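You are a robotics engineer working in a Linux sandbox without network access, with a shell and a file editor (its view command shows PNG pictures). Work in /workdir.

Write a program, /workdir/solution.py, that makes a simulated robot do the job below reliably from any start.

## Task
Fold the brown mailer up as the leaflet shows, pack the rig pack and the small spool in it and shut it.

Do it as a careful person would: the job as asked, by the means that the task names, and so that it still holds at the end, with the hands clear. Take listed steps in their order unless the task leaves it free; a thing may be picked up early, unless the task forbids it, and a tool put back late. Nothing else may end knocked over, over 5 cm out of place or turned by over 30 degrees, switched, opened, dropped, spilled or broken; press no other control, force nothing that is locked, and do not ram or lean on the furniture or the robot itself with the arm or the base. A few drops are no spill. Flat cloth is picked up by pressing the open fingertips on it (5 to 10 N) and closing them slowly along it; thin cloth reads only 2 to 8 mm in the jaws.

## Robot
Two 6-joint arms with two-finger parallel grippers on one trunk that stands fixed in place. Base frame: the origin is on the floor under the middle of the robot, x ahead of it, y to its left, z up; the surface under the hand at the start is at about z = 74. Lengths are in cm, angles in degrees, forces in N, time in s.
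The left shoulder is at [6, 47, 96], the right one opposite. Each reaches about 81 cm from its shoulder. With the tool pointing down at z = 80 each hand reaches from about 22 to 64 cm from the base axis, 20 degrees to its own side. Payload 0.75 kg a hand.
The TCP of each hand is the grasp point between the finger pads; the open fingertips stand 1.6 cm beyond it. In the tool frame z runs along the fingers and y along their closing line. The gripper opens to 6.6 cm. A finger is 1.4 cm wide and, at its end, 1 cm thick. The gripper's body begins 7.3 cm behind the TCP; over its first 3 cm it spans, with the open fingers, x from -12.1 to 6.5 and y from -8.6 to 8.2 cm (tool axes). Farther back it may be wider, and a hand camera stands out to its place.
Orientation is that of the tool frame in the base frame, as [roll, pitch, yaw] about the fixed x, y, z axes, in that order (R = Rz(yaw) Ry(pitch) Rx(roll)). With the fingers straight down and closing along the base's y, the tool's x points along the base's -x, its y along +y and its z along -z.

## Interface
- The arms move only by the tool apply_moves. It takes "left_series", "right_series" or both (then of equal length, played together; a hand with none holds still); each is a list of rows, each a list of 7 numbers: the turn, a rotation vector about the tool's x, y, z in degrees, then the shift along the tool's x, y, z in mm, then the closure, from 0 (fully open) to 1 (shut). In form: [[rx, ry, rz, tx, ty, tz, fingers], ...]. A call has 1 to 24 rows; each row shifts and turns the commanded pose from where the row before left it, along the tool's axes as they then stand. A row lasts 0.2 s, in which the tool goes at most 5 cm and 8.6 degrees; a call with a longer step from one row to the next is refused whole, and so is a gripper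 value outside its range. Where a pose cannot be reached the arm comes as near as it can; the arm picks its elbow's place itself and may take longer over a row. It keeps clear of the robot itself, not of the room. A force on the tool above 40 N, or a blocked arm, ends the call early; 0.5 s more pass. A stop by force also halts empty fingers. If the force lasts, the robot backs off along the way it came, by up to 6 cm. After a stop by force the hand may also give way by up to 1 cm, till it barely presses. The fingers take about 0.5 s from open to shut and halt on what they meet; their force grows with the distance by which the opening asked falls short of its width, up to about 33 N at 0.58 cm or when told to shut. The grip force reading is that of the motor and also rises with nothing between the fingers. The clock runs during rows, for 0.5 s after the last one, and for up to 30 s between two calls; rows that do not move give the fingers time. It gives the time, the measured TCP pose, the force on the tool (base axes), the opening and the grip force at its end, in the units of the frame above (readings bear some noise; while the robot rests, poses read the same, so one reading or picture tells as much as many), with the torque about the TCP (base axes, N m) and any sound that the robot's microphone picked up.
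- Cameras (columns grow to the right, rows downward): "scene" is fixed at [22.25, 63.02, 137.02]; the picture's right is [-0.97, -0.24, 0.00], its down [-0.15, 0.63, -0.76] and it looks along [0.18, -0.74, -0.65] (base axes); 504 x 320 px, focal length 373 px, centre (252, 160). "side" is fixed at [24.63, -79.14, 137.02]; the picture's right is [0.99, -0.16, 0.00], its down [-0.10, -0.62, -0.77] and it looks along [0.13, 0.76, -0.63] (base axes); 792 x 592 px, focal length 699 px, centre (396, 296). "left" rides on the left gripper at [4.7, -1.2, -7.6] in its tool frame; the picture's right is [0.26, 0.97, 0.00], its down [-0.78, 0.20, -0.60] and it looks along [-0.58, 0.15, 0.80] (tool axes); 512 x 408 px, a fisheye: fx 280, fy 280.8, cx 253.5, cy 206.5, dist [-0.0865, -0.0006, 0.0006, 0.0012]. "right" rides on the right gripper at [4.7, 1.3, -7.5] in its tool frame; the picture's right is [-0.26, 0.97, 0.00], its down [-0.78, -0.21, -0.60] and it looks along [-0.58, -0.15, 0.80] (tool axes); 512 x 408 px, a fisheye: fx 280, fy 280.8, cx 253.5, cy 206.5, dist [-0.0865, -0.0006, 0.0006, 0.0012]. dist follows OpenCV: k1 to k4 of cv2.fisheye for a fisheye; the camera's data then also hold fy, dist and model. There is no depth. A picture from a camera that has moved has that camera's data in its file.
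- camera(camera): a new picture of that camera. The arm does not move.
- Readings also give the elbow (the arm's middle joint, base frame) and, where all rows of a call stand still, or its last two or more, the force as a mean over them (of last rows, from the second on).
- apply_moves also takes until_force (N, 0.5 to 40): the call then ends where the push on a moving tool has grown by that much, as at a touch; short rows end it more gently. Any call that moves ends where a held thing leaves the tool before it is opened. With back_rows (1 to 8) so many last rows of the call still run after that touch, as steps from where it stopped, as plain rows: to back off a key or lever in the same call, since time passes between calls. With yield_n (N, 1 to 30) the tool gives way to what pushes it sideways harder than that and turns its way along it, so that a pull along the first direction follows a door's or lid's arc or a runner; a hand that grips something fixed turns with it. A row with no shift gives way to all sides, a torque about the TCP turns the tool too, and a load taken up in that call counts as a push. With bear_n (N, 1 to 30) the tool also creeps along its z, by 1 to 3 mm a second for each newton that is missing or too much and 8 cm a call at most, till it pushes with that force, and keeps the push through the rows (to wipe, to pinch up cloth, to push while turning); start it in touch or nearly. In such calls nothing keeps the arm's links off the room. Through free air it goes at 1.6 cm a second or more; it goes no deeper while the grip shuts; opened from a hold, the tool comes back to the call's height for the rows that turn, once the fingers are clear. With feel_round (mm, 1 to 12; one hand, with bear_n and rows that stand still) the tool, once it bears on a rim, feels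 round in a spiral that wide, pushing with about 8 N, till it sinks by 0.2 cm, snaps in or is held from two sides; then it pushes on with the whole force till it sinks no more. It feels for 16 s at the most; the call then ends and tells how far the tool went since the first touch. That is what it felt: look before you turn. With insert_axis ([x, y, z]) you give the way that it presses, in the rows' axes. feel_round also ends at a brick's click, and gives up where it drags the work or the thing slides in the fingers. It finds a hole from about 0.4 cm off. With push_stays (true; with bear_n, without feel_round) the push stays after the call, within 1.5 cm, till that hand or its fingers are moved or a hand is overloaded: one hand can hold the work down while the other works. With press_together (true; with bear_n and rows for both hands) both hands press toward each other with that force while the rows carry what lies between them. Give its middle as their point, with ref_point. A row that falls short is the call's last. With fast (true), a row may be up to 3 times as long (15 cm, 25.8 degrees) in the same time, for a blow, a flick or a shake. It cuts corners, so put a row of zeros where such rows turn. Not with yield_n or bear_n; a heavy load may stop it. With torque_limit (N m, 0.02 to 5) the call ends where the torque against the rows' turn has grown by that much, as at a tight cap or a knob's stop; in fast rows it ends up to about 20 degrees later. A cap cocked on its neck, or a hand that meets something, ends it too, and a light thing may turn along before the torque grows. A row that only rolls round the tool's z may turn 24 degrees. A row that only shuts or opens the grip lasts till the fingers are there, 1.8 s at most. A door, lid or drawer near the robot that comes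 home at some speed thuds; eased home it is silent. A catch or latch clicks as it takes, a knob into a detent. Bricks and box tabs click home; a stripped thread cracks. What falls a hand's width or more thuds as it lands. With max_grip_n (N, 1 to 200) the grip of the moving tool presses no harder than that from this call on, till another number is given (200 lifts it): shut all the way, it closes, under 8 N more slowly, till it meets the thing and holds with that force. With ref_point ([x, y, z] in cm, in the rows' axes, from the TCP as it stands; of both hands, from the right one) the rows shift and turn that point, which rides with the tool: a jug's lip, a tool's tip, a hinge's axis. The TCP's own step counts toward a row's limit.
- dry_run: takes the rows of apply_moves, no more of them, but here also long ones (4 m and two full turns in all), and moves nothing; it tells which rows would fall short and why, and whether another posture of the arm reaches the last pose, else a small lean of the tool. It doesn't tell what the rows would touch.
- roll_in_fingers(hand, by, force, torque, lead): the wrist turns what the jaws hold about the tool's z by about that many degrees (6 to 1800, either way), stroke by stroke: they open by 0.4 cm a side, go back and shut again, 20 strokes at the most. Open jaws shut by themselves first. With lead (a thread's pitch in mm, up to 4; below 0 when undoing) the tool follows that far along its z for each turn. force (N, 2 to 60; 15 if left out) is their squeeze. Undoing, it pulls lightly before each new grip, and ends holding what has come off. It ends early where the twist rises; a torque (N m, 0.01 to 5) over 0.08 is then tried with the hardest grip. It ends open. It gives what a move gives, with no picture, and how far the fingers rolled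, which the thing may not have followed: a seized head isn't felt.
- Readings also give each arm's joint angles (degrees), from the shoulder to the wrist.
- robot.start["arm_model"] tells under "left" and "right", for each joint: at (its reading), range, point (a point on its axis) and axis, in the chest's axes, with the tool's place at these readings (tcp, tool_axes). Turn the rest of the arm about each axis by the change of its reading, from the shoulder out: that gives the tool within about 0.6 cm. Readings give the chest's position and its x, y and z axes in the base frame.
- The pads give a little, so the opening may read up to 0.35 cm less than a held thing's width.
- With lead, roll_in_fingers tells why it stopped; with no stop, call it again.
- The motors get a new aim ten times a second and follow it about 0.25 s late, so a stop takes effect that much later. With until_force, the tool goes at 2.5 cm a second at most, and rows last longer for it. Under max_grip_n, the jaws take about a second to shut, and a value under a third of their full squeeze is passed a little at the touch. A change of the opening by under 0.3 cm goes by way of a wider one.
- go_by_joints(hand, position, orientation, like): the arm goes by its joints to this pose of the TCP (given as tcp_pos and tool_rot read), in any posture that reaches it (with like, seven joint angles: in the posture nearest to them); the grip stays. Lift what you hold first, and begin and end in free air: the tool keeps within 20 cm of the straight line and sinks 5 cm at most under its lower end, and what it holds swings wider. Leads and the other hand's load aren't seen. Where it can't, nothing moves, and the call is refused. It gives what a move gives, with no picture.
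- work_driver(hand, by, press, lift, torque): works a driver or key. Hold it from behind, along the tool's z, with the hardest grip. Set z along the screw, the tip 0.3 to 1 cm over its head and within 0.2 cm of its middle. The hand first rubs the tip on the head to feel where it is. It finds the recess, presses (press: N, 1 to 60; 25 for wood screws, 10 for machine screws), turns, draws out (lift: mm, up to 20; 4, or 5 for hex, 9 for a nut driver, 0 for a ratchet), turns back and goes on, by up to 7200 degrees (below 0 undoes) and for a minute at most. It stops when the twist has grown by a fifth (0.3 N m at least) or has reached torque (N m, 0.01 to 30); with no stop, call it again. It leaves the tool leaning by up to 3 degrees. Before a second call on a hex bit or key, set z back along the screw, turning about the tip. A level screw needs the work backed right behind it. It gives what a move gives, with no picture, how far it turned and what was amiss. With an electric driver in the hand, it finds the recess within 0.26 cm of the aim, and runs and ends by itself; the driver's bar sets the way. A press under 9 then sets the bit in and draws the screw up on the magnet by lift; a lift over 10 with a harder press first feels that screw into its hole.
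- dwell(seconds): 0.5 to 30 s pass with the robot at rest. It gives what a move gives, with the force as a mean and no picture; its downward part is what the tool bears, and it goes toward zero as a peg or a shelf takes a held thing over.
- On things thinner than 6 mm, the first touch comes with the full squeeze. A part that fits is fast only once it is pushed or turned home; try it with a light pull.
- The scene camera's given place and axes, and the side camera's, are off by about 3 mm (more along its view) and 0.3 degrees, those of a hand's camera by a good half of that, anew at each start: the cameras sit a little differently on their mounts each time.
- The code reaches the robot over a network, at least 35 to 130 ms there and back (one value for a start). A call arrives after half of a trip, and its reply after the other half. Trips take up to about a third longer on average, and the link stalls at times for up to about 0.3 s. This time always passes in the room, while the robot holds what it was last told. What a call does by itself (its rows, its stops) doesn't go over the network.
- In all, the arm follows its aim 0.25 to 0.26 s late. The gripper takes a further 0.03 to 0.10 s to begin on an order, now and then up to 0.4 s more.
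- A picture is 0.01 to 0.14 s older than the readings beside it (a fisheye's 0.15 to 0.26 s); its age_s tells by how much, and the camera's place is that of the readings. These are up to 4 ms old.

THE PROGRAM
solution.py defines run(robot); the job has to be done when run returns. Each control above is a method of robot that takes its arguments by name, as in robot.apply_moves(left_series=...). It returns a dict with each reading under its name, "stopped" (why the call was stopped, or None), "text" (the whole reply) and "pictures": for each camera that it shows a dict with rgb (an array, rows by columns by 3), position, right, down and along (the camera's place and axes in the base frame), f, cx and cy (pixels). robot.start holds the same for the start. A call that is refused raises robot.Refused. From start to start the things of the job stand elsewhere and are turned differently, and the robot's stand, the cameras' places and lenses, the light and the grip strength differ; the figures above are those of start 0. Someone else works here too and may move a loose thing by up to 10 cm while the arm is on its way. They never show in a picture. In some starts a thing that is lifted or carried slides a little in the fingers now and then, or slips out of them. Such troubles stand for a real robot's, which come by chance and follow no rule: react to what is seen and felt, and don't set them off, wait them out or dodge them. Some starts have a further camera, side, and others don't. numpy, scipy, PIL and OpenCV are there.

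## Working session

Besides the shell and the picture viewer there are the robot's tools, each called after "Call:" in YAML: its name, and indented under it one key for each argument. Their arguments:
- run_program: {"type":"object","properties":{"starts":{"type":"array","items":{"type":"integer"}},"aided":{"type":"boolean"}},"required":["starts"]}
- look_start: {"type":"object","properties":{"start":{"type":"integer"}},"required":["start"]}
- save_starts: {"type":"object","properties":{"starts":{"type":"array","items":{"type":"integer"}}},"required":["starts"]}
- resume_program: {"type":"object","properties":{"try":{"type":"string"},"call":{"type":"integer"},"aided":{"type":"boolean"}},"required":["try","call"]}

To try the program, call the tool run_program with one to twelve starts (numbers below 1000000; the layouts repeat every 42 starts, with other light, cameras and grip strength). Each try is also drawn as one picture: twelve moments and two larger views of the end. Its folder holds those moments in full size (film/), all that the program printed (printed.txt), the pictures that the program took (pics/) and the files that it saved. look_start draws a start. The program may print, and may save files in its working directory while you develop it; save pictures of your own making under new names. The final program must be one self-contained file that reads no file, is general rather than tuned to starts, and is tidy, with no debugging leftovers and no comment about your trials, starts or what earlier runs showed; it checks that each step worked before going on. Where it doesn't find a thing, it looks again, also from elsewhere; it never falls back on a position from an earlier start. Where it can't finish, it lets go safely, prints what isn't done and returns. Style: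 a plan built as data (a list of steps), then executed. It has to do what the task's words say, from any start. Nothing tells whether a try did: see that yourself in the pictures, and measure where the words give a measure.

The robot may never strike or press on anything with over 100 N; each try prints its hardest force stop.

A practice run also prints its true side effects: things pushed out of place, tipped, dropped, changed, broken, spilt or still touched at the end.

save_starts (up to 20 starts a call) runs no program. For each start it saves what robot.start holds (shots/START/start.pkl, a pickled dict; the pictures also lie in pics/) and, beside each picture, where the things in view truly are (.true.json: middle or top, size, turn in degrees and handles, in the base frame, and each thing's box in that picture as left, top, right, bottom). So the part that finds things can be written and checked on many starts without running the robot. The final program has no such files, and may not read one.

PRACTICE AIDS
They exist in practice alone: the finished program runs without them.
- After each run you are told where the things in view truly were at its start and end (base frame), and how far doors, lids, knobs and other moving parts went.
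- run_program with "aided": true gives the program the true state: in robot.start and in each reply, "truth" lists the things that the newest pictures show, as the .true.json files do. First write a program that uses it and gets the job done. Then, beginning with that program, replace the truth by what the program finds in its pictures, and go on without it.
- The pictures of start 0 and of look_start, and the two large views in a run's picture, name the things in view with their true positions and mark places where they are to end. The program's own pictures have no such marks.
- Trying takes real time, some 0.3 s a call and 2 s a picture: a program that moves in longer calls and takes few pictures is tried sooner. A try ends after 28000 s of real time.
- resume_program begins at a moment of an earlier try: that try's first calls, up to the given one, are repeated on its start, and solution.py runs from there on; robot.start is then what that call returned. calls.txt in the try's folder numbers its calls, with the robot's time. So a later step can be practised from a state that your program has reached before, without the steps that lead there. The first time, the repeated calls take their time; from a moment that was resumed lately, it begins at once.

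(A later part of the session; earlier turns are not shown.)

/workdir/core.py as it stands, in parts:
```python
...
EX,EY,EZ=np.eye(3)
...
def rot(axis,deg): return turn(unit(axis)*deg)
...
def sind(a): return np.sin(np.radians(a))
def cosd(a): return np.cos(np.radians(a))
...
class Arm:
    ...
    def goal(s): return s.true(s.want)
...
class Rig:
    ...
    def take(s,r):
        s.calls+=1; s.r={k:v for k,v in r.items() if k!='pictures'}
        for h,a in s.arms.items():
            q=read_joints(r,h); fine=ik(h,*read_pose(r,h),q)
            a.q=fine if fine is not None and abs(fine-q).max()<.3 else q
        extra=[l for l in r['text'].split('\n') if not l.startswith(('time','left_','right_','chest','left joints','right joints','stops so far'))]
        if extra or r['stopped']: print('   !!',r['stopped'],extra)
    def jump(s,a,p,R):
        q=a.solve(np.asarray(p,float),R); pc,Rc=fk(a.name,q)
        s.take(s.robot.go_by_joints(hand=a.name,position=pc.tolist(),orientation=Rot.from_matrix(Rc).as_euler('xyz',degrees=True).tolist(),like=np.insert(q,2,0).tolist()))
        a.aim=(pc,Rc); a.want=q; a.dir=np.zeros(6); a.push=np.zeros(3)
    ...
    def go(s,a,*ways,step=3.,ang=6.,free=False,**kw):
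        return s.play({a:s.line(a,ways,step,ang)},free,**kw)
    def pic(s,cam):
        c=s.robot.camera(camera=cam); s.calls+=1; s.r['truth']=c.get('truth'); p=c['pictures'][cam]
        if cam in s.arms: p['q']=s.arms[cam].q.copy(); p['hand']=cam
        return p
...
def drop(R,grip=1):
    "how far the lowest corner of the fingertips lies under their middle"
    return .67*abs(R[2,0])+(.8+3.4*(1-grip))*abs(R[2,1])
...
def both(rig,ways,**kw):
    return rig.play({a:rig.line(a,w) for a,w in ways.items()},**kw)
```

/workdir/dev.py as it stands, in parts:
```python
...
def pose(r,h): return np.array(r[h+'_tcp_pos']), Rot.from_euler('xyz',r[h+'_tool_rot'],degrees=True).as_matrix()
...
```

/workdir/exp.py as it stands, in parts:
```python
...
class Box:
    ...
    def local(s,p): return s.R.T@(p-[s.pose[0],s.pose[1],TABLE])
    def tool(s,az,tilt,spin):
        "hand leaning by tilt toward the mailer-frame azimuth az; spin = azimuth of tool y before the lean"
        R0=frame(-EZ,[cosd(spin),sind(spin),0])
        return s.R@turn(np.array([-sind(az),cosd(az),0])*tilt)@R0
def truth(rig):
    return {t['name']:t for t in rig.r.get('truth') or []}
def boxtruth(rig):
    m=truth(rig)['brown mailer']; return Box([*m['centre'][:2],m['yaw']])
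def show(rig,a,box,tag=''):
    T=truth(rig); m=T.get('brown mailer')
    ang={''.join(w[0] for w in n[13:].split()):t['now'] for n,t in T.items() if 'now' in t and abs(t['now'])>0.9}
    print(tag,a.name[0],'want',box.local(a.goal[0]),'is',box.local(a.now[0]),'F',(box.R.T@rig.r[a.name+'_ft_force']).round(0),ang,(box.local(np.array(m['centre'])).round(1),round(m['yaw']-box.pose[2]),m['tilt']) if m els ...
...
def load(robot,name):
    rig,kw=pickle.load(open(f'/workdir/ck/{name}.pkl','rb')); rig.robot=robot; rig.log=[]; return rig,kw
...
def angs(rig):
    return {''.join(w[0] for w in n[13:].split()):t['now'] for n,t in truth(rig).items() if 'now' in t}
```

Call:
resume_program:
  try: "014_start0"
  call: 36
  aided: true

```text
start 0: the program ran to its end; ended at 105 s after 29 calls; force stops 0; side effects: post box is still touched; post box front is still touched; picture: runs/027_start0/film.png
truly, at the start (base frame, cm): brown mailer middle [35.6, 3.3, 74.1], turned -72.0 degrees; rig pack middle [41.0, -31.7, 75.7], turned -92.0 degrees; brown mailer inside top [36.0, 3.5, 74.3], turned -72.0 degrees; small spool middle [31.7, -31.4, 75.7], turned -92.0 degrees; brown mailer back wall middle [43.3, 5.8, 74.1], turned to -0.0 degrees (shut 90.0, open 0.0); brown mailer front wall middle [28.0, 0.9, 74.1], turned to 0.0 degrees (shut 90.0, open 0.0); brown mailer left outer wall middle [32.1, 14.5, 74.1], turned to -0.0 degrees (shut 90.0, open 0.0); blue beaded hook middle [41.2, -47.6, 75.6], turned -96.0 degrees; brown mailer left back ear middle [39.9, 16.0, 74.1], turned to 0.0 degrees (shut 90.0, open 0.0); brown mailer left front ear middle [24.8, 11.2, 74.1], turned to -0.0 degrees (shut 90.0, open 0.0); red beaded hook middle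 [50.9, -46.2, 75.6], turned -76.0 degrees; brown mailer left wall top middle [31.1, 17.6, 74.1], turned to -0.0 degrees (shut 90.0, open 0.0); yellow beaded hook middle [32.7, -45.8, 75.6], turned -82.0 degrees; brown mailer right outer wall middle [39.2, -7.9, 74.1], turned to -0.0 degrees (shut 90.0, open 0.0); order board middle [36.5, -31.6, 74.4], turned -92.0 degrees; brown mailer right back ear middle [46.4, -4.5, 74.1], turned to 0.0 degrees (shut 90.0, open 0.0)
truly, at the end (base frame, cm): brown mailer middle [40.5, 8.6, 74.1], turned -81.0 degrees; rig pack middle [41.0, -31.7, 75.7], turned -92.0 degrees; brown mailer inside top [40.9, 8.6, 74.3], turned -81.0 degrees; small spool middle [31.7, -31.4, 75.7], turned -92.0 degrees; brown mailer front wall middle [35.2, 7.7, 77.0], turned to 84.7 degrees (shut 90.0, open 0.0); brown mailer left front ear middle [33.6, 18.4, 76.9], turned to 0.0 degrees (shut 90.0, open 0.0); brown mailer left outer wall middle [38.8, 20.2, 74.2], turned to 0.5 degrees (shut 90.0, open 0.0); brown mailer left wall top middle [38.3, 23.4, 74.2], turned to -0.1 degrees (shut 90.0, open 0.0); brown mailer back wall middle [48.5, 9.8, 74.2], turned to 0.0 degrees (shut 90.0, open 0.0); brown mailer right front ear middle [36.8, -2.9, 76.9], turned to 0.1 degrees (shut 90.0, open 0.0); brown mailer left back ear middle [46.7, 20.4, 74.2], turned to 0.4 degrees (shut 90.0, open 0.0); brown mailer left inner wall middle [37.8, 26.5, 74.2], turned to -0.1 degrees (shut 90.0, open 0.0); brown mailer right outer wall middle [42.3, -3.1, 74.2], turned to 0.2 degrees (shut 90.0, open 0.0); brown mailer right wall top middle [42.8, -6.3, 74.2], turned to -0.1 degrees (shut 90.0, open 0.0); brown mailer right back ear middle [50.0, -0.9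, 74.2], turned to 0.6 degrees (shut 90.0, open 0.0); brown mailer lid middle [56.3, 11.0, 74.2], turned to -0.0 degrees (shut 90.0, open 0.0)
truly, parts that move: brown mailer back wall turns from 90 (shut) to 0 (open) degrees: -0 at the start, -0 to -0 on the way, 0 at the end; brown mailer front wall turns from 90 (shut) to 0 (open) degrees: 0 at the start, 0 to 84.7 on the way, 84.7 at the end; brown mailer left outer wall turns from 90 (shut) to 0 (open) degrees: -0 at the start, -0 to 0.7 on the way, 0.5 at the end; brown mailer left back ear turns from 90 (shut) to 0 (open) degrees: 0 at the start, 0 to 0.4 on the way, 0.4 at the end; brown mailer left front ear turns from 90 (shut) to 0 (open) degrees: -0 at the start, -0 to -0 on the way, 0 at the end; brown mailer left wall top turns from 90 (shut) to 0 (open) degrees: -0 at the start, -0.1 to -0 on the way, -0.1 at the end; brown mailer right outer wall turns from 90 (shut) to 0 (open) degrees: -0 at the start, -0 to 0.8 on the way, 0.2 at the end; brown mailer right back ear turns from 90 (shut) to 0 (open) degrees: 0 at the start, 0 to 0.6 on the way, 0.6 at the end
pre [-0.2  -0.09 -0.11] th -3.9 w 6.61 0.1 [-1. -0.  0.] 0.2 [0. 0.] -81.0 0
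every row is in reach
[29.63 11.84 76.68]
flat [-0.34 -0.39  0.04] th -2.2 w 6.61 0.0 [-5. -3. 18.] 0.2 [0. 0.] -81.0 0
squeeze [-0.29 -0.38  0.04] th -2.1 w 5.98 8.7 [-6. -5. 19.] 0.2 [ 0.08 -0.11] -81.0 0
up [-0.31 -0.34 -0.06] th 10.9 w 5.87 9.5 [-6. -5. 17.] 14.4 [ 0.08 -0.11] -81.0 0
up [-0.31 -0.37 -0.08] th 21.8 w 5.75 8.7 [-6. -6. 17.] 27.0 [ 0.08 -0.11] -81.0 0
back [-0.18  0.36 -0.12] th 7.9 w 3.96 0.1 [-0.  3. 11.] 7.9 [ 0.18 -0.13] -81.0 0
open [0.23 0.13 0.25] th -3.0 w 6.59 0.1 [ 4.  2. -1.] 7.9 [0.34 0.25] -81.0 0
flat [-0.4  -0.41  0.05] th -2.4 w 6.59 0.2 [-6. -2. 19.] 7.9 [0. 0.] -81.0 0
squeeze [-0.32 -0.38  0.06] th -2.2 w 5.92 9.5 [-6. -5. 18.] 7.8 [ 0.08 -0.11] -81.0 0
up [-0.38 -0.33 -0.13] th 20.2 w 5.71 9.2 [-5. -6. 16.] 33.5 [ 0.08 -0.11] -81.0 0
up [-0.35 -0.32 -0.15] th 40.6 w 5.3 8.0 [-5. -8. 18.] 57.7 [ 0.08 -0.11] -81.0 0
back [-0.1  -0.26  0.01] th 28.7 w 4.86 8.5 [-0. -3. 15.] 39.2 [0.31 0.66] -81.0 0
open [0.21 0.12 0.31] th -2.9 w 6.59 0.1 [ 4.  1. -2.] 25.7 [0.5  1.24] -81.0 0
flat [-0.44 -0.61  0.04] th -2.2 w 6.57 0.9 [-6. -6. 18.] 21.9 [0. 0.] -81.0 0
squeeze [-0.31 -0.57  0.06] th -2.2 w 5.22 8.7 [-6. -5. 19.] 22.2 [ 0.07 -0.21] -81.0 0
up [-0.33 -0.53 -0.07] th 20.5 w 4.99 9.6 [-7. -8. 19.] 47.7 [ 0.08 -0.11] -81.0 0
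up [-0.2  -0.43 -0.1 ] th 41.4 w 4.51 9.0 [ -6. -10.  18.] 70.0 [0.13 0.18] -81.0 0
back [ 0.03 -0.23  0.21] th 28.3 w 4.43 9.4 [-1. -2. 16.] 56.9 [0.41 0.64] -81.0 0
open [0.14 0.04 0.27] th -2.9 w 6.55 0.0 [ 3.  1. -2.] 33.8 [0.47 1.04] -81.0 0
flat [-0.5  -0.56  0.03] th -2.3 w 6.59 1.3 [-6. -6. 17.] 29.0 [0. 0.] -81.0 0
squeeze [-0.42 -0.18  0.05] th -2.5 w 4.26 2.9 [-3. -1. 15.] 41.6 [-0.02 -0.1 ] -81.0 0
up [-0.47  0.22 -0.39] th 20.0 w 2.57 4.6 [1. 1. 8.] 84.7 [-0.03 -0.2 ] -81.0 0
```

```bash
cd /workdir
cat runs/027_start0/calls.txt | cut -c1-150 | tail -32; cat >> exp.py <<'E'
def resume(robot,name='s1',rise=2):
    "calibration from a checkpoint, commanded poses resynchronised"
    old,kw=pickle.load(open(f'/workdir/ck/{name}.pkl','rb')); rig=Rig(robot)
    for h,a in rig.arms.items():
        a.cal=old.arms[h].cal; a.grip=float(np.clip(1-robot.start[h+'_grip_width']/6.6,0,1))
    rig.take(dict(robot.start,stopped=None,text='')); rig.calls=0
    for a in rig.arms.values():
        p,R=a.now; rig.jump(a,p+rise*EZ,R)
    return rig
E
```

```text
34 49.9 s apply_moves
35 51.0 s apply_moves
36 53.4 s apply_moves
37 53.5 s camera
38 56.2 s apply_moves
39 56.3 s dry_run
40 57.5 s apply_moves
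41 64.2 s apply_moves
42 66.3 s apply_moves
43 68.3 s apply_moves
44 69.8 s apply_moves
45 71.3 s apply_moves
46 71.5 s camera
47 72.7 s apply_moves
48 79.4 s apply_moves
49 81.1 s apply_moves
50 82.6 s apply_moves
51 83.9 s apply_moves
52 86.2 s apply_moves
53 86.3 s camera
54 87.6 s apply_moves
55 90.7 s apply_moves
56 92.4 s apply_moves
57 94.2 s apply_moves
58 94.4 s camera
59 94.5 s camera
60 96.3 s apply_moves
61 98.6 s apply_moves
62 98.7 s camera
63 100.1 s apply_moves
64 102.5 s apply_moves
65 104.5 s apply_moves
```

```bash
cd /workdir && cat > solution.py <<'E'
import sys; sys.path.insert(0,'/workdir')
from exp import *
def run(robot):
    rig=resume(robot); L,R=rig.L,rig.R
    rig.pic('side'); box=boxtruth(rig)
    def rep(tag):
        A=angs(rig); m=truth(rig)['brown mailer']; p,Rn=L.now
        print(tag,box.local(p),box.local(p)-box.local(L.goal[0]),(box.R.T@rig.r['left_ft_force']).round(0),A.get('fw'),A.get('lfe'),box.local(np.array(m['centre']))[:2],m['yaw'],m['tilt'])
    Rt=box.tool(180,20,270); X=-3.5
    rig.go(L,(box.at(X-2,-11.8,7),Rt,0),(box.at(X-2,-11.8,7),Rt,1),free=True)
    Rr=box.tool(0,38,180); H=np.array([6.5,3,.3+drop(Rr,1)])
    rig.go(R,(box.at(*H)+4*EZ,Rr,1),(box.at(*H)+.7*EZ,),free=True)
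    rig.go(R,dict(p=box.at(*H),push=[0,0,-20],rows=2)); show(rig,R,box)
    def at(a):
        if a<=90: return box.at(X,-5.15-5.8*cosd(a)-.15*sind(a)-.9,.15+5.8*sind(a)-1.2)
        return box.at(X,-5.15-4.6*cosd(a)-.15*sind(a)-.85*(a<170),.35+4.6*sind(a)-.15*cosd(a))
    rig.go(L,(at(25),)); rep('start'); a=30
    for top in (60,90,120,150,175):
        rig.go(L,*[(at(x),) for x in np.arange(a,top+1,5)]); rep(f'push {top}')
        if top==120: rig.take(robot.dwell(seconds=8)); rep('dwell')
        if top>=150: rig.pic('side')
        a=max(30,int(.6*top-30)//5*5)
        rig.go(L,*[(at(x),) for x in np.arange(top,a-1,-5)]); rep('back')
    rig.take(robot.dwell(seconds=20)); rep('dwell')
    rig.go(L,*[(at(x),) for x in np.arange(a,176,5)]); rep('again'); rig.take(robot.dwell(seconds=10))
    rig.go(L,*[(at(x),) for x in np.arange(175,59,-5)]); rep('back')
E
```

```text
(no output)
```

Call:
resume_program:
  try: "027_start0"
  call: 61
  aided: true

```text
start 0: the program ran to its end; ended at 202 s after 24 calls; force stops 1, the hardest at 40 N; side effects: post box is still touched; picture: runs/028_start0/film.png
truly, at the start (base frame, cm): brown mailer middle [35.6, 3.3, 74.1], turned -72.0 degrees; rig pack middle [41.0, -31.7, 75.7], turned -92.0 degrees; brown mailer inside top [36.0, 3.5, 74.3], turned -72.0 degrees; small spool middle [31.7, -31.4, 75.7], turned -92.0 degrees; brown mailer back wall middle [43.3, 5.8, 74.1], turned to -0.0 degrees (shut 90.0, open 0.0); brown mailer front wall middle [28.0, 0.9, 74.1], turned to 0.0 degrees (shut 90.0, open 0.0); brown mailer left outer wall middle [32.1, 14.5, 74.1], turned to -0.0 degrees (shut 90.0, open 0.0); blue beaded hook middle [41.2, -47.6, 75.6], turned -96.0 degrees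; brown mailer left back ear middle [39.9, 16.0, 74.1], turned to 0.0 degrees (shut 90.0, open 0.0); brown mailer left front ear middle [24.8, 11.2, 74.1], turned to -0.0 degrees (shut 90.0, open 0.0); red beaded hook middle [50.9, -46.2, 75.6], turned -76.0 degrees; brown mailer left wall top middle [31.1, 17.6, 74.1], turned to -0.0 degrees (shut 90.0, open 0.0); yellow beaded hook middle [32.7, -45.8, 75.6], turned -82.0 degrees; brown mailer right outer wall middle [39.2, -7.9, 74.1], turned to -0.0 degrees (shut 90.0, open 0.0); order board middle [36.5, -31.6, 74.4], turned -92.0 degrees; brown mailer right back ear middle [46.4, -4.5, 74.1], turned to 0.0 degrees (shut 90.0, open 0.0)
truly, at the end (base frame, cm): brown mailer middle [37.7, 8.6, 74.1], turned -80.0 degrees; rig pack middle [41.0, -31.7, 75.7], turned -92.0 degrees; brown mailer inside top [38.1, 8.6, 74.3], turned -80.0 degrees; small spool middle [31.7, -31.4, 75.7], turned -92.0 degrees; brown mailer right outer wall middle [39.8, -3.0, 74.2], turned to 0.3 degrees (shut 90.0, open 0.0); brown mailer right back ear middle [47.4, -0.6, 74.2], turned to 0.4 degrees (shut 90.0, open 0.0); brown mailer front wall middle [29.8, 7.1, 74.5], turned to 7.6 degrees (shut 90.0, open 0.0); brown mailer right wall top middle [40.4, -6.2, 74.2], turned to 0.0 degrees (shut 90.0, open 0.0); brown mailer left front ear middle [28.0, 17.7, 74.5], turned to 0.0 degrees (shut 90.0, open 0.0); brown mailer back wall middle [45.6, 10.0, 74.2], turned to 0.1 degrees (shut 90.0, open 0.0); brown mailer right inner wall middle [40.9, -9.3, 74.2], turned to 0.0 degrees (shut 90.0, open 0.0); brown mailer right front ear middle [31.8, -3.4, 74.5], turned to 0.1 degrees (shut 90.0, open 0.0); brown mailer left outer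 wall middle [35.6, 20.1, 74.2], turned to 0.0 degrees (shut 90.0, open 0.0); brown mailer right lid wing middle [55.2, 1.8, 74.2], turned to 0.1 degrees (shut 90.0, open 0.0); brown mailer left wall top middle [35.0, 23.3, 74.2], turned to -0.0 degrees (shut 90.0, open 0.0); brown mailer lid middle [53.4, 11.4, 74.2], turned to -0.1 degrees (shut 90.0, open 0.0)
truly, parts that move: brown mailer back wall turns from 90 (shut) to 0 (open) degrees: -0 at the start, -0 to 0.1 on the way, 0.1 at the end; brown mailer front wall turns from 90 (shut) to 0 (open) degrees: 0 at the start, 0 to 26.7 on the way, 7.6 at the end; brown mailer left outer wall turns from 90 (shut) to 0 (open) degrees: -0 at the start, -0 to 0.9 on the way, 0 at the end; brown mailer left back ear turns from 90 (shut) to 0 (open) degrees: 0 at the start, 0 to 0.4 on the way, 0.3 at the end; brown mailer left front ear turns from 90 (shut) to 0 (open) degrees: -0 at the start, -0 to -0 on the way, 0 at the end; brown mailer left wall top turns from 90 (shut) to 0 (open) degrees: -0 at the start, -0 to -0 on the way, -0 at the end; brown mailer right outer wall turns from 90 (shut) to 0 (open) degrees: -0 at the start, -0 to 0.3 on the way, 0.3 at the end; brown mailer right back ear turns from 90 (shut) to 0 (open) degrees: 0 at the start, 0 to 0.5 on the way, 0.4 at the end
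   !! None ['']
 r want [6.5  3.   0.79] is [6.66 2.79 0.77] F [-2.  1. 14.] {'fw': 7.9} (array([0. , 0. , 0.1]), 0, 0)
start [ -3.71 -11.31   1.46] [-0.21  0.06  0.06] [-2. -1.  1.] 7.9 0.0 [0. 0.] -80.0 0
push 60 [-3.56 -9.07  3.83] [-0.06  0.   -0.14] [-1. -1. -2.] 7.5 0.0 [0. 0.] -80.0 0
back [ -3.35 -11.     2.01] [0.15 0.15 0.16] [1. 1. 1.] 7.5 0.0 [0. 0.] -80.0 0
push 90 [-3.45 -6.23  4.69] [ 0.05 -0.03 -0.06] [-2. -2.  0.] 7.5 0.0 [0. 0.] -80.0 0
back [ -3.45 -11.05   1.9 ] [0.05 0.1  0.05] [1. 1. 2.] 7.5 0.0 [0. 0.] -80.0 0
push 120 [-3.51 -3.91  4.46] [-0.01 -0.08  0.05] [-3. -3.  1.] 7.5 0.0 [0. 0.] -80.0 0
dwell [-3.39 -3.79  4.44] [0.11 0.04 0.03] [-2. -1.  1.] 7.5 0.0 [0. 0.] -80.0 0
back [ -3.39 -10.54   2.79] [0.11 0.05 0.11] [1. 2. 2.] 7.5 0.0 [0. 0.] -80.0 0
push 150 [-3.6  -2.2   2.83] [-0.1  -0.1   0.05] [-2. -1.  2.] 7.5 0.0 [0. 0.] -80.0 0
back [-3.47 -8.92  4.16] [0.03 0.16 0.19] [ 2.  2. -1.] 7.5 0.0 [0. 0.] -80.0 0
push 175 [-3.6  -0.6   0.87] [-0.1  -0.02 -0.03] [-2. -2.  1.] 7.5 0.0 [0. 0.] -80.0 0
back [-3.49 -7.61  4.7 ] [0.01 0.08 0.15] [ 3.  2. -1.] 7.5 0.0 [0. 0.] -80.0 0
dwell [-3.51 -7.75  4.88] [-0.01 -0.05  0.33] [1. 1. 0.] 7.6 0.0 [0. 0.] -80.0 0
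again [-3.64 -0.76  0.96] [-0.14 -0.18  0.06] [-2. -2.  1.] 7.6 0.0 [0. 0.] -80.0 0
back [-3.46 -8.92  4.12] [0.03 0.16 0.15] [ 3.  2. -1.] 7.6 0.0 [0. 0.] -80.0 0
```

```bash
cd /workdir && sed -n 38,64p runs/028_start0/calls.txt | cut -c1-150; head -c 1500 runs/028_start0/printed.txt
```

```text
38 56.2 s apply_moves
39 56.2 s dry_run
40 57.5 s apply_moves
41 64.1 s apply_moves
42 66.2 s apply_moves
43 68.2 s apply_moves
44 69.2 s apply_moves
45 70.6 s apply_moves
46 70.8 s camera
47 72.0 s apply_moves
48 77.7 s apply_moves
49 79.3 s apply_moves
50 80.7 s apply_moves
51 82.0 s apply_moves
52 84.3 s apply_moves
53 84.4 s camera
54 85.7 s apply_moves
55 91.5 s apply_moves
56 93.2 s apply_moves
57 94.6 s apply_moves
58 94.7 s camera
59 94.8 s camera
60 96.2 s apply_moves
61 98.4 s apply_moves
62 99.3 s go_by_joints
63 100.2 s go_by_joints
64 100.3 s camera
   !! None ['']
 r want [6.5  3.   0.79] is [6.66 2.79 0.77] F [-2.  1. 14.] {'fw': 7.9} (array([0. , 0. , 0.1]), 0, 0)
start [ -3.71 -11.31   1.46] [-0.21  0.06  0.06] [-2. -1.  1.] 7.9 0.0 [0. 0.] -80.0 0
push 60 [-3.56 -9.07  3.83] [-0.06  0.   -0.14] [-1. -1. -2.] 7.5 0.0 [0. 0.] -80.0 0
back [ -3.35 -11.     2.01] [0.15 0.15 0.16] [1. 1. 1.] 7.5 0.0 [0. 0.] -80.0 0
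push 90 [-3.45 -6.23  4.69] [ 0.05 -0.03 -0.06] [-2. -2.  0.] 7.5 0.0 [0. 0.] -80.0 0
back [ -3.45 -11.05   1.9 ] [0.05 0.1  0.05] [1. 1. 2.] 7.5 0.0 [0. 0.] -80.0 0
push 120 [-3.51 -3.91  4.46] [-0.01 -0.08  0.05] [-3. -3.  1.] 7.5 0.0 [0. 0.] -80.0 0
dwell [-3.39 -3.79  4.44] [0.11 0.04 0.03] [-2. -1.  1.] 7.5 0.0 [0. 0.] -80.0 0
back [ -3.39 -10.54   2.79] [0.11 0.05 0.11] [1. 2. 2.] 7.5 0.0 [0. 0.] -80.0 0
push 150 [-3.6  -2.2   2.83] [-0.1  -0.1   0.05] [-2. -1.  2.] 7.5 0.0 [0. 0.] -80.0 0
back [-3.47 -8.92  4.16] [0.03 0.16 0.19] [ 2.  2. -1.] 7.5 0.0 [0. 0.] -80.0 0
push 175 [-3.6  -0.6   0.87] [-0.1  -0.02 -0.03] [-2. -2.  1.] 7.5 0.0 [0. 0.] -80.0 0
back [-3.49 -7.61  4.7 ] [0.01 0.08 0.15] [ 3.  2. -1.] 7.5 0.0 [0. 0.] -80.0 0
dwell [-3.51 -7.75  4.88] [-0.01 -0.05  0.33] [1. 1. 0.] 7.6 0.0 [0. 0.] -80.0 0
again [-3.64 -0.76  0.96] [-0.14 -0.18  0.06] [-2. -2.  1.] 7.6 0.0 [0. 0.] -80.0 0
back [-3.46 -8.92  4.12] [0.03 0.16 0.15] [ 3.  2. -1.] 7.6 0.0 [0. 0.] -80.0 0
```

```bash
cd /workdir
cat > solution.py <<'E'
import sys; sys.path.insert(0,'/workdir')
from exp import *
def run(robot):
    rig=resume(robot); L,R=rig.L,rig.R
    rig.pic('side'); box=boxtruth(rig)
    def rep(tag):
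        A=angs(rig); m=truth(rig)['brown mailer']; p,Rn=L.now
        print(tag,box.local(p),box.local(p)-box.local(L.goal[0]),rig.r['left_grip_width'],rig.r['left_finger_force'],(box.R.T@rig.r['left_ft_force']).round(0),A.get('fw'),box.local(np.array(m['centre']))[:2],m['yaw'],m['tilt'])
    Rr=box.tool(0,38,180); H=np.array([5.5,2,.3+drop(Rr,1)])
    rig.go(R,(box.at(*H)+4*EZ,Rr,1),(box.at(*H)+.7*EZ,),free=True)
    rig.go(R,dict(p=box.at(*H),push=[0,0,-24],rows=2)); show(rig,R,box)
    tx,ty,X=20,5.5,2.5
    Rt=box.R@rot(EX,ty)@box.R.T@box.tool(180,tx,270); side=Rt[:,1]*np.sign(Rt[:,1]@box.R[:,1])
    low=.67*abs(sind(tx))+.85*sind(ty); at=lambda y,z:box.at(X,y,z+low)+3.3*side
    rig.go(L,(at(-11.6,4),Rt,0),(at(-11.6,2.5),),(at(-11.6,.7),),free=True); rep('pre')
    rig.go(L,dict(p=at(-11.5,0),push=[0,0,-4])); rep('down')
    F=box.R@EY*9
    both(rig,{L:[dict(grip=1,push=.7*F-4*EZ,rows=4)],R:[dict(push=-24*EZ-.5*F,rows=4)]},max_grip_n=5); rep('in')
    way=lambda a:dict(p=at(-5.7-5.8*cosd(a),5.8*sind(a)),push=.7*F)
    rig.go(L,*[way(a) for a in (1,2,4,6,8,11,14,17,20)]); rep('up')
    if angs(rig)['fw']<8: return
    rig.go(L,*[way(a) for a in (23,26,30,34,38)]); rep('up')
    rig.go(L,*[way(a) for a in (42,46,50,55)]); rep('up')
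    both(rig,{L:[dict(p=at(-11,4.5),push=0*F,grip=0,rows=4)],R:[dict(push=-24*EZ-.2*F,rows=4)]},max_grip_n=200); rep('off')
    if angs(rig)['fw']<15: return
    Rt=box.tool(180,20,270); X=-1
    rig.go(L,(box.at(X,-11.8,7),Rt,0),(box.at(X,-11.8,7),Rt,1),free=True)
    def at(a):
        if a<=90: return box.at(X,-5.15-5.8*cosd(a)-.15*sind(a)-.9,.15+5.8*sind(a)-1.2)
        return box.at(X,-5.15-4.6*cosd(a)-.15*sind(a)-.85*(a<170),.35+4.6*sind(a)-.15*cosd(a))
    rig.go(L,(at(18),)); rep('start'); a=20
    for top in (60,90,120,150,175):
        rig.go(L,*[(at(x),) for x in np.arange(a,top+1,5)]); rep(f'push {top}')
        if angs(rig)['fw']<40: return
        if top==120: rig.take(robot.dwell(seconds=8)); rep('dwell')
        if top>=150: rig.pic('side')
        a=max(20,int(.6*top-30)//5*5)
        rig.go(L,*[(at(x),) for x in np.arange(top,a-1,-5)]); rep('back')
    rig.take(robot.dwell(seconds=20)); rep('dwell')
    rig.go(L,*[(at(x),) for x in np.arange(a,176,5)]); rep('again'); rig.take(robot.dwell(seconds=10))
    rig.go(L,*[(at(x),) for x in np.arange(175,59,-5)]); rep('back')
E
sed -i "s/rig.take(dict(robot.start,stopped=None,text=''))/rig.take(dict(robot.start,stopped=None,text='time'))/" exp.py
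```

```text
(no output)
```

Call:
resume_program:
  try: "014_start0"
  call: 36
  aided: true

```text
start 0: the program ran to its end; ended at 73 s after 12 calls; force stops 0; side effects: post box is still touched; picture: runs/029_start0/film.png
truly, at the start (base frame, cm): brown mailer middle [35.6, 3.3, 74.1], turned -72.0 degrees; rig pack middle [41.0, -31.7, 75.7], turned -92.0 degrees; brown mailer inside top [36.0, 3.5, 74.3], turned -72.0 degrees; small spool middle [31.7, -31.4, 75.7], turned -92.0 degrees; brown mailer back wall middle [43.3, 5.8, 74.1], turned to -0.0 degrees (shut 90.0, open 0.0); brown mailer front wall middle [28.0, 0.9, 74.1], turned to 0.0 degrees (shut 90.0, open 0.0); brown mailer left outer wall middle [32.1, 14.5, 74.1], turned to -0.0 degrees (shut 90.0, open 0.0); blue beaded hook middle [41.2, -47.6, 75.6], turned -96.0 degrees; brown mailer left back ear middle [39.9, 16.0, 74.1], turned to 0.0 degrees (shut 90.0, open 0.0); brown mailer left front ear middle [24.8, 11.2, 74.1], turned to -0.0 degrees (shut 90.0, open 0.0); red beaded hook middle [50.9, -46.2, 75.6], turned -76.0 degrees; brown mailer left wall top middle [31.1, 17.6, 74.1], turned to -0.0 degrees (shut 90.0, open 0.0); yellow beaded hook middle [32.7, -45.8, 75.6], turned -82.0 degrees; brown mailer right outer wall middle [39.2, -7.9, 74.1], turned to -0.0 degrees (shut 90.0, open 0.0); order board middle [36.5, -31.6, 74.4], turned -92.0 degrees; brown mailer right back ear middle [46.4, -4.5, 74.1], turned to 0.0 degrees (shut 90.0, open 0.0)
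truly, at the end (base frame, cm): brown mailer middle [38.1, 9.4, 74.1], turned -82.0 degrees; rig pack middle [41.0, -31.7, 75.7], turned -92.0 degrees; brown mailer inside top [38.5, 9.5, 74.3], turned -82.0 degrees; small spool middle [31.7, -31.4, 75.7], turned -92.0 degrees; brown mailer right outer wall middle [39.8, -2.2, 74.1], turned to 0.0 degrees (shut 90.0, open 0.0); brown mailer front wall middle [30.1, 8.3, 74.2], turned to 0.0 degrees (shut 90.0, open 0.0); brown mailer right back ear middle [47.5, 0.0, 74.2], turned to 0.3 degrees (shut 90.0, open 0.0); brown mailer right wall top middle [40.2, -5.4, 74.2], turned to 0.0 degrees (shut 90.0, open 0.0); brown mailer back wall middle [46.0, 10.6, 74.1], turned to 0.0 degrees (shut 90.0, open 0.0); brown mailer right front ear middle [31.8, -2.3, 74.2], turned to 0.2 degrees (shut 90.0, open 0.0); brown mailer right inner wall middle [40.7, -8.5, 74.2], turned to 0.0 degrees (shut 90.0, open 0.0); brown mailer left front ear middle [28.7, 18.9, 74.2], turned to 0.0 degrees (shut 90.0, open 0.0); brown mailer right lid wing middle [55.3, 2.1, 74.2], turned to 0.1 degrees (shut 90.0, open 0.0); brown mailer lid middle [53.8, 11.8, 74.2], turned to -0.0 degrees (shut 90.0, open 0.0); brown mailer left outer wall middle [36.3, 21.1, 74.2], turned to 0.1 degrees (shut 90.0, open 0.0); brown mailer left back ear middle [44.3, 21.2, 74.2], turned to 0.2 degrees (shut 90.0, open 0.0)
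truly, parts that move: brown mailer back wall turns from 90 (shut) to 0 (open) degrees: -0 at the start, -0 to -0 on the way, 0 at the end; brown mailer front wall turns from 90 (shut) to 0 (open) degrees: 0 at the start, 0 to 9.5 on the way, 0 at the end; brown mailer left outer wall turns from 90 (shut) to 0 (open) degrees: -0 at the start, -0 to 0.1 on the way, 0.1 at the end; brown mailer left back ear turns from 90 (shut) to 0 (open) degrees: 0 at the start, 0 to 0.2 on the way, 0.2 at the end; brown mailer left front ear turns from 90 (shut) to 0 (open) degrees: -0 at the start, -0 to -0 on the way, 0 at the end; brown mailer left wall top turns from 90 (shut) to 0 (open) degrees: -0 at the start, -0 to -0 on the way, 0 at the end; brown mailer right outer wall turns from 90 (shut) to 0 (open) degrees: -0 at the start, -0 to -0 on the way, 0 at the end; brown mailer right back ear turns from 90 (shut) to 0 (open) degrees: 0 at the start, 0 to 0.3 on the way, 0.3 at the end
 r want [5.5  2.   0.79] is [5.58 1.76 0.75] F [-5.  4. 16.] {} (array([ 0.1, -0. ,  0.1]), 0, 0)
pre [ 2.2  -8.43  1.22] [-0.3  -0.12 -0.11] 6.61 0.0 [-1. -0.  1.] 0.2 [ 0.1  -0.02] -81.0 0
down [ 2.16 -8.5   0.68] [-0.34 -0.29  0.06] 6.61 0.1 [-9. -5.  9.] 0.2 [ 0.1  -0.02] -81.0 0
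in [ 2.27 -8.25  0.61] [-0.23 -0.04 -0.01] 5.59 3.9 [-5. -9.  5.] 0.0 [ 0.1  -0.02] -81.0 0
up [ 2.16 -8.3   1.55] [-0.34 -0.43 -1.06] 5.26 4.0 [-1. -7. -3.] 9.5 [0.11 0.08] -82.0 0
up [ 2.04 -6.1   3.78] [-0.46  0.89 -0.42] 1.27 0.0 [-1. -1. -2.] 0.0 [0.11 0.08] -82.0 0
up [ 2.01 -4.98  4.76] [-0.49  0.76 -0.62] 0.01 25.2 [-0. -1. -2.] 0.0 [0.11 0.08] -82.0 0
off [ 2.55 -7.73  5.19] [ 0.05 -0.01  0.06] 6.55 0.0 [ 3.  2. -2.] 0.0 [0.11 0.08] -82.0 0
```

```bash
cd /workdir && cat >> exp.py <<'E'
G=lambda w:float(np.clip(1-w/6.6,0,1))
def straddle(rig,a,box,hinge,az,reach,top,spin,rep,press=22,grip=11,rate=5.,c=.45):
    "hinge: point (X,Y); az: inward direction; reach: horizontal distance hinge-edge"
    n=box.R@[cosd(az),sind(az),0]; H=box.at(*hinge,0)
    def pose(th,w):
        Rt=box.tool(az,th,spin); u=n*cosd(th)-EZ*sind(th)
        if th>=0: return H+(c+.85)*n+.3*EZ-(w/2+.85)*u,Rt
        return H+c*n+max(.3,(w+.85)*sind(-th))*EZ-w/2*u,Rt
    def way(th,w,F,g,up=0,**k):
        p,Rt=pose(th,w); return dict(p=p+up*EZ,R=Rt,push=-F*EZ,grip=g,**k)
    w0=min(6.6,reach+c+.8)
    rig.go(a,way(-3,w0,0,G(w0),max(1.5,6.3-reach)),way(-3,w0,0,G(w0),.6),way(-2.5,w0,press,G(w0),rows=3)); rep('flat')
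    w=reach+.15; g=G(w-1.1)
    rig.go(a,way(-2.5,w,press,g,rows=2),max_grip_n=grip); rep('squeeze')
    w=rig.r[a.name+'_grip_width']
    rig.go(a,*[way(th,w-.012*th,press,g) for th in np.arange(1,top+1,rate)]); rep('up')
    w-=.012*top
    rig.go(a,way(top,w,0,g,.3,rows=2),way(top-5,w,0,0,1),way(0,6.6,0,0,1.5)); rep('open')
E
cat > solution.py <<'E'
import sys; sys.path.insert(0,'/workdir')
from exp import *
def run(robot):
    rig=resume(robot); L,R=rig.L,rig.R
    rig.pic('side'); box=boxtruth(rig)
    def rep(tag):
        A=angs(rig); m=truth(rig)['brown mailer']; p,Rn=L.now
        print(tag,rig.r['time'],box.local(p)-box.local(L.goal[0]),rig.r['left_grip_width'],rig.r['left_finger_force'],(box.R.T@rig.r['left_ft_force']).round(0),A.get('fw'),box.local(np.array(m['centre']))[:2],m['yaw'],m['tilt'])
    rig.go(L,(box.at(-3.5,-8,5),box.tool(0,0,270),0),free=True)
    phi=0
    for i in range(4):
        straddle(rig,L,box,(-3.5,-5.15),90,5.8*cosd(phi),41,270,rep,c=.6)
        if rig.r['stopped']: return
        rig.pic('side'); box=boxtruth(rig); phi=angs(rig)['fw']
        if phi>20: break
    else: return
    Rr=box.tool(0,38,180); H=np.array([6.5,3,.3+drop(Rr,1)])
    rig.go(R,(box.at(*H)+4*EZ,Rr,1),(box.at(*H)+.7*EZ,),free=True)
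    rig.go(R,dict(p=box.at(*H),push=[0,0,-24],rows=2)); show(rig,R,box)
    Rt=box.tool(180,20,270); X=-1
    rig.go(L,(box.at(X,-8,7),Rt,0),(box.at(X,-11.8,7),Rt,1),free=True)
    def at(a):
        if a<=90: return box.at(X,-5.15-5.8*cosd(a)-.15*sind(a)-.9,.15+5.8*sind(a)-1.2)
        return box.at(X,-5.15-4.6*cosd(a)-.15*sind(a)-.85*(a<170),.35+4.6*sind(a)-.15*cosd(a))
    rig.go(L,(at(20)-.5*box.R[:,1],)); rep('start'); a=20
    for top in (90,120,150,175):
        rig.go(L,*[(at(x)+(x<60)*.3*box.R[:,1],) for x in np.arange(a,top+1,5)]); rep(f'push {top}')
        if angs(rig)['fw']<50: return
        if top==120: rig.take(robot.dwell(seconds=8)); rep('dwell')
        if top>=150: rig.pic('side')
        a=max(20,int(.6*top-30)//5*5)
        rig.go(L,*[(at(x),) for x in np.arange(top,a-1,-5)]); rep('back')
    rig.take(robot.dwell(seconds=20)); rep('dwell')
    rig.go(L,*[(at(x),) for x in np.arange(a,176,5)]); rep('again'); rig.take(robot.dwell(seconds=10))
    rig.go(L,*[(at(x),) for x in np.arange(175,59,-5)]); rep('back')
E
```

```text
(no output)
```

Call:
resume_program:
  try: "014_start0"
  call: 36
  aided: true

```text
start 0: the program ran to its end; ended at 87 s after 19 calls; force stops 0; side effects: post box is still touched; picture: runs/030_start0/film.png
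truly, at the start (base frame, cm): brown mailer middle [35.6, 3.3, 74.1], turned -72.0 degrees; rig pack middle [41.0, -31.7, 75.7], turned -92.0 degrees; brown mailer inside top [36.0, 3.5, 74.3], turned -72.0 degrees; small spool middle [31.7, -31.4, 75.7], turned -92.0 degrees; brown mailer back wall middle [43.3, 5.8, 74.1], turned to -0.0 degrees (shut 90.0, open 0.0); brown mailer front wall middle [28.0, 0.9, 74.1], turned to 0.0 degrees (shut 90.0, open 0.0); brown mailer left outer wall middle [32.1, 14.5, 74.1], turned to -0.0 degrees (shut 90.0, open 0.0); blue beaded hook middle [41.2, -47.6, 75.6], turned -96.0 degrees; brown mailer left back ear middle [39.9, 16.0, 74.1], turned to 0.0 degrees (shut 90.0, open 0.0); brown mailer left front ear middle [24.8, 11.2, 74.1], turned to -0.0 degrees (shut 90.0, open 0.0); red beaded hook middle [50.9, -46.2, 75.6], turned -76.0 degrees; brown mailer left wall top middle [31.1, 17.6, 74.1], turned to -0.0 degrees (shut 90.0, open 0.0); yellow beaded hook middle [32.7, -45.8, 75.6], turned -82.0 degrees; brown mailer right outer wall middle [39.2, -7.9, 74.1], turned to -0.0 degrees (shut 90.0, open 0.0); order board middle [36.5, -31.6, 74.4], turned -92.0 degrees; brown mailer right back ear middle [46.4, -4.5, 74.1], turned to 0.0 degrees (shut 90.0, open 0.0)
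truly, at the end (base frame, cm): brown mailer middle [39.0, 9.2, 74.1], turned -82.0 degrees; rig pack middle [41.0, -31.7, 75.7], turned -92.0 degrees; brown mailer inside top [39.4, 9.3, 74.3], turned -82.0 degrees; small spool middle [31.7, -31.4, 75.7], turned -92.0 degrees; brown mailer right outer wall middle [40.7, -2.4, 74.2], turned to 0.3 degrees (shut 90.0, open 0.0); brown mailer front wall middle [31.2, 8.1, 75.0], turned to 16.8 degrees (shut 90.0, open 0.0); brown mailer right back ear middle [48.4, -0.3, 74.2], turned to 0.3 degrees (shut 90.0, open 0.0); brown mailer right wall top middle [41.1, -5.6, 74.2], turned to -0.0 degrees (shut 90.0, open 0.0); brown mailer back wall middle [47.0, 10.4, 74.1], turned to 0.0 degrees (shut 90.0, open 0.0); brown mailer left front ear middle [29.8, 18.8, 74.9], turned to 0.0 degrees (shut 90.0, open 0.0); brown mailer right front ear middle [32.8, -2.5, 75.0], turned to 0.2 degrees (shut 90.0, open 0.0); brown mailer right inner wall middle [41.6, -8.7, 74.2], turned to -0.0 degrees (shut 90.0, open 0.0); brown mailer left outer wall middle [37.4, 20.9, 74.2], turned to 0.2 degrees (shut 90.0, open 0.0); brown mailer right lid wing middle [56.2, 1.8, 74.2], turned to 0.1 degrees (shut 90.0, open 0.0); brown mailer lid middle [54.8, 11.5, 74.2], turned to 0.0 degrees (shut 90.0, open 0.0); brown mailer left wall top middle [36.9, 24.1, 74.2], turned to -0.0 degrees (shut 90.0, open 0.0)
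truly, parts that move: brown mailer back wall turns from 90 (shut) to 0 (open) degrees: -0 at the start, -0 to 0.1 on the way, 0 at the end; brown mailer front wall turns from 90 (shut) to 0 (open) degrees: 0 at the start, 0 to 57.3 on the way, 16.8 at the end; brown mailer left outer wall turns from 90 (shut) to 0 (open) degrees: -0 at the start, -0 to 0.4 on the way, 0.2 at the end; brown mailer left back ear turns from 90 (shut) to 0 (open) degrees: 0 at the start, 0 to 0.3 on the way, 0.3 at the end; brown mailer left front ear turns from 90 (shut) to 0 (open) degrees: -0 at the start, -0 to -0 on the way, 0 at the end; brown mailer left wall top turns from 90 (shut) to 0 (open) degrees: -0 at the start, -0 to -0 on the way, -0 at the end; brown mailer right outer wall turns from 90 (shut) to 0 (open) degrees: -0 at the start, -0 to 0.3 on the way, 0.3 at the end; brown mailer right back ear turns from 90 (shut) to 0 (open) degrees: 0 at the start, 0 to 0.3 on the way, 0.3 at the end
flat 59.5 [-0.21 -0.16  0.05] 6.61 0.1 [-3. -1. 16.] 0.2 [0. 0.] -81.0 0
squeeze 61.1 [-0.21 -0.45  0.05] 6.3 9.2 [-4. -5. 17.] 0.1 [ 0.08 -0.11] -81.0 0
up 63.6 [-0.22 -0.09 -0.4 ] 4.94 0.1 [-2. -4. 14.] 6.7 [ 0.08 -0.11] -81.0 0
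open 66.1 [ 0.13 -0.06  0.02] 6.56 0.0 [ 3.  1. -1.] 6.7 [0.23 0.17] -81.0 0
flat 67.9 [-0.06 -0.27  0.04] 6.61 0.0 [-1.  1. 17.] 6.7 [0. 0.] -81.0 0
squeeze 69.0 [-0.05 -0.63  0.04] 6.12 9.3 [-4. -5. 18.] 6.7 [-0.03 -0.2 ] -81.0 0
up 71.5 [-0.12 -0.52 -0.04] 5.48 8.2 [-6. -9. 19.] 57.3 [-0.03 -0.2 ] -81.0 0
open 74.0 [ 0.06 -0.06  0.1 ] 6.59 0.1 [ 3.  1. -2.] 25.1 [0.13 0.79] -82.0 0
 r want [6.5  3.   0.79] is [6.58 2.84 0.71] F [-2.  1. 19.] {'fw': 25.1} (array([0. , 0. , 0.1]), 0, 0)
start 83.0 [ 0.09 -0.03  0.1 ] 1.58 0.4 [-0.  1.  2.] 4.2 [ 0.1  -0.01] -82.0 0
push 90 86.7 [ 0.07 -0.02 -0.04] 0.01 23.5 [-3. -2.  1.] 16.8 [ 0.1  -0.01] -82.0 0
```

```bash
cd /workdir && sed -i "s/rig.go(L,(box.at(X,-8,7),Rt,0),(box.at(X,-11.8,7),Rt,1),free=True)/rig.go(L,(box.at(X,-8,7),Rt,1),dict(p=box.at(X,-11.8,7),rows=4),free=True,max_grip_n=200)/" solution.py
```

```text
(no output)
```

Call:
resume_program:
  try: "014_start0"
  call: 36
  aided: true

```text
start 0: the program ran to its end; ended at 87 s after 19 calls; force stops 0; side effects: post box is still touched; picture: runs/031_start0/film.png
truly, at the start (base frame, cm): brown mailer middle [35.6, 3.3, 74.1], turned -72.0 degrees; rig pack middle [41.0, -31.7, 75.7], turned -92.0 degrees; brown mailer inside top [36.0, 3.5, 74.3], turned -72.0 degrees; small spool middle [31.7, -31.4, 75.7], turned -92.0 degrees; brown mailer back wall middle [43.3, 5.8, 74.1], turned to -0.0 degrees (shut 90.0, open 0.0); brown mailer front wall middle [28.0, 0.9, 74.1], turned to 0.0 degrees (shut 90.0, open 0.0); brown mailer left outer wall middle [32.1, 14.5, 74.1], turned to -0.0 degrees (shut 90.0, open 0.0); blue beaded hook middle [41.2, -47.6, 75.6], turned -96.0 degrees; brown mailer left back ear middle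 [39.9, 16.0, 74.1], turned to 0.0 degrees (shut 90.0, open 0.0); brown mailer left front ear middle [24.8, 11.2, 74.1], turned to -0.0 degrees (shut 90.0, open 0.0); red beaded hook middle [50.9, -46.2, 75.6], turned -76.0 degrees; brown mailer left wall top middle [31.1, 17.6, 74.1], turned to -0.0 degrees (shut 90.0, open 0.0); yellow beaded hook middle [32.7, -45.8, 75.6], turned -82.0 degrees; brown mailer right outer wall middle [39.2, -7.9, 74.1], turned to -0.0 degrees (shut 90.0, open 0.0); order board middle [36.5, -31.6, 74.4], turned -92.0 degrees; brown mailer right back ear middle [46.4, -4.5, 74.1], turned to 0.0 degrees (shut 90.0, open 0.0)
truly, at the end (base frame, cm): brown mailer middle [38.0, 9.0, 74.1], turned -76.0 degrees; rig pack middle [41.0, -31.7, 75.7], turned -92.0 degrees; brown mailer inside top [38.4, 9.1, 74.3], turned -76.0 degrees; small spool middle [31.7, -31.4, 75.7], turned -92.0 degrees; brown mailer right outer wall middle [40.9, -2.4, 74.2], turned to 0.6 degrees (shut 90.0, open 0.0); brown mailer right back ear middle [48.3, 0.6, 74.2], turned to 1.0 degrees (shut 90.0, open 0.0); brown mailer front wall middle [30.4, 7.1, 75.2], turned to 21.2 degrees (shut 90.0, open 0.0); brown mailer right wall top middle [41.7, -5.5, 74.2], turned to -0.1 degrees (shut 90.0, open 0.0); brown mailer back wall middle [45.8, 11.0, 74.1], turned to 0.0 degrees (shut 90.0, open 0.0); brown mailer right front ear middle [33.1, -3.3, 75.2], turned to 1.1 degrees (shut 90.0, open 0.0); brown mailer left front ear middle [27.9, 17.6, 75.1], turned to -0.0 degrees (shut 90.0, open 0.0); brown mailer right inner wall middle [42.4, -8.5, 74.2], turned to -0.1 degrees (shut 90.0, open 0.0); brown mailer left outer wall middle [35.1, 20.4, 74.2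], turned to 0.1 degrees (shut 90.0, open 0.0); brown mailer right lid wing middle [55.9, 3.4, 74.2], turned to 1.1 degrees (shut 90.0, open 0.0); brown mailer lid middle [53.4, 12.9, 74.2], turned to -0.0 degrees (shut 90.0, open 0.0); brown mailer left wall top middle [34.3, 23.6, 74.2], turned to -0.0 degrees (shut 90.0, open 0.0)
truly, parts that move: brown mailer back wall turns from 90 (shut) to 0 (open) degrees: -0 at the start, -0 to -0 on the way, 0 at the end; brown mailer front wall turns from 90 (shut) to 0 (open) degrees: 0 at the start, 0 to 57.6 on the way, 21.2 at the end; brown mailer left outer wall turns from 90 (shut) to 0 (open) degrees: -0 at the start, -0 to 0.4 on the way, 0.1 at the end; brown mailer left back ear turns from 90 (shut) to 0 (open) degrees: 0 at the start, 0 to 0.3 on the way, 0.3 at the end; brown mailer left front ear turns from 90 (shut) to 0 (open) degrees: -0 at the start, -0 to -0 on the way, -0 at the end; brown mailer left wall top turns from 90 (shut) to 0 (open) degrees: -0 at the start, -0 to -0 on the way, -0 at the end; brown mailer right outer wall turns from 90 (shut) to 0 (open) degrees: -0 at the start, -0 to 0.7 on the way, 0.6 at the end; brown mailer right back ear turns from 90 (shut) to 0 (open) degrees: 0 at the start, 0 to 1 on the way, 1 at the end
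flat 59.5 [-0.21 -0.16  0.05] 6.61 0.1 [-3. -1. 16.] 0.2 [0. 0.] -81.0 0
squeeze 61.1 [-0.21 -0.45  0.05] 6.3 9.2 [-4. -5. 17.] 0.1 [ 0.08 -0.11] -81.0 0
up 63.8 [-0.22 -0.14 -0.35] 5.04 0.1 [-3. -5. 14.] 6.4 [ 0.07 -0.21] -81.0 0
open 66.3 [ 0.12 -0.    0.05] 6.56 0.0 [ 3.  1. -1.] 6.4 [0.24 0.27] -81.0 0
flat 68.3 [-0.06 -0.23  0.04] 6.61 0.0 [-1.  0. 20.] 6.4 [0. 0.] -81.0 0
squeeze 69.3 [-0.05 -0.58  0.04] 6.24 9.1 [-2. -4. 16.] 6.4 [-0.03 -0.2 ] -81.0 0
up 71.8 [-0.1  -0.41 -0.09] 5.6 8.5 [-4. -7. 19.] 57.6 [-0.03 -0.2 ] -81.0 0
open 74.4 [0.08 0.   0.16] 6.58 0.2 [ 2.  1. -1.] 25.5 [0.09 0.59] -82.0 0
 r want [6.5  3.   0.79] is [6.53 2.79 0.71] F [-3.  1. 18.] {'fw': 25.5} (array([0. , 0. , 0.1]), 0, 0)
   !! stopped in row 8 (left hand): the held thing left the tool; the commanded pose is now the measured one ['stopped in row 8 (left hand): the held thing left the tool; the commanded pose is now the measured one']
start 82.9 [0.63 0.12 0.76] 0.0 23.1 [-0. -0.  3.] 10.4 [ 0.17 -0.93] -76.0 0
push 90 86.5 [0.4  0.27 0.82] 0.0 22.7 [-3. -3.  1.] 21.2 [ 0.17 -0.93] -76.0 0
```

```bash
cd /workdir && sed -i "s/rig.go(L,(box.at(X,-8,7),Rt,1),dict(p=box.at(X,-11.8,7),rows=4),free=True,max_grip_n=200)/rig.go(L,(box.at(X,-8,7),Rt,0),dict(p=box.at(X,-11.8,7),grip=1,rows=4),free=True,max_grip_n=200)/" solution.py; sed -n 36,60p runs/031_start0/calls.txt
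```

```text
36 53.4 s apply_moves
37 54.3 s go_by_joints
38 55.2 s go_by_joints
39 55.4 s camera
40 57.6 s apply_moves
41 59.5 s apply_moves
42 61.1 s apply_moves
43 63.8 s apply_moves
44 66.3 s apply_moves
45 66.4 s camera
46 68.3 s apply_moves
47 69.3 s apply_moves
48 71.8 s apply_moves
49 74.4 s apply_moves
50 74.5 s camera
51 77.8 s apply_moves
52 78.8 s apply_moves
53 81.5 s apply_moves
54 82.9 s apply_moves
55 86.5 s apply_moves
```

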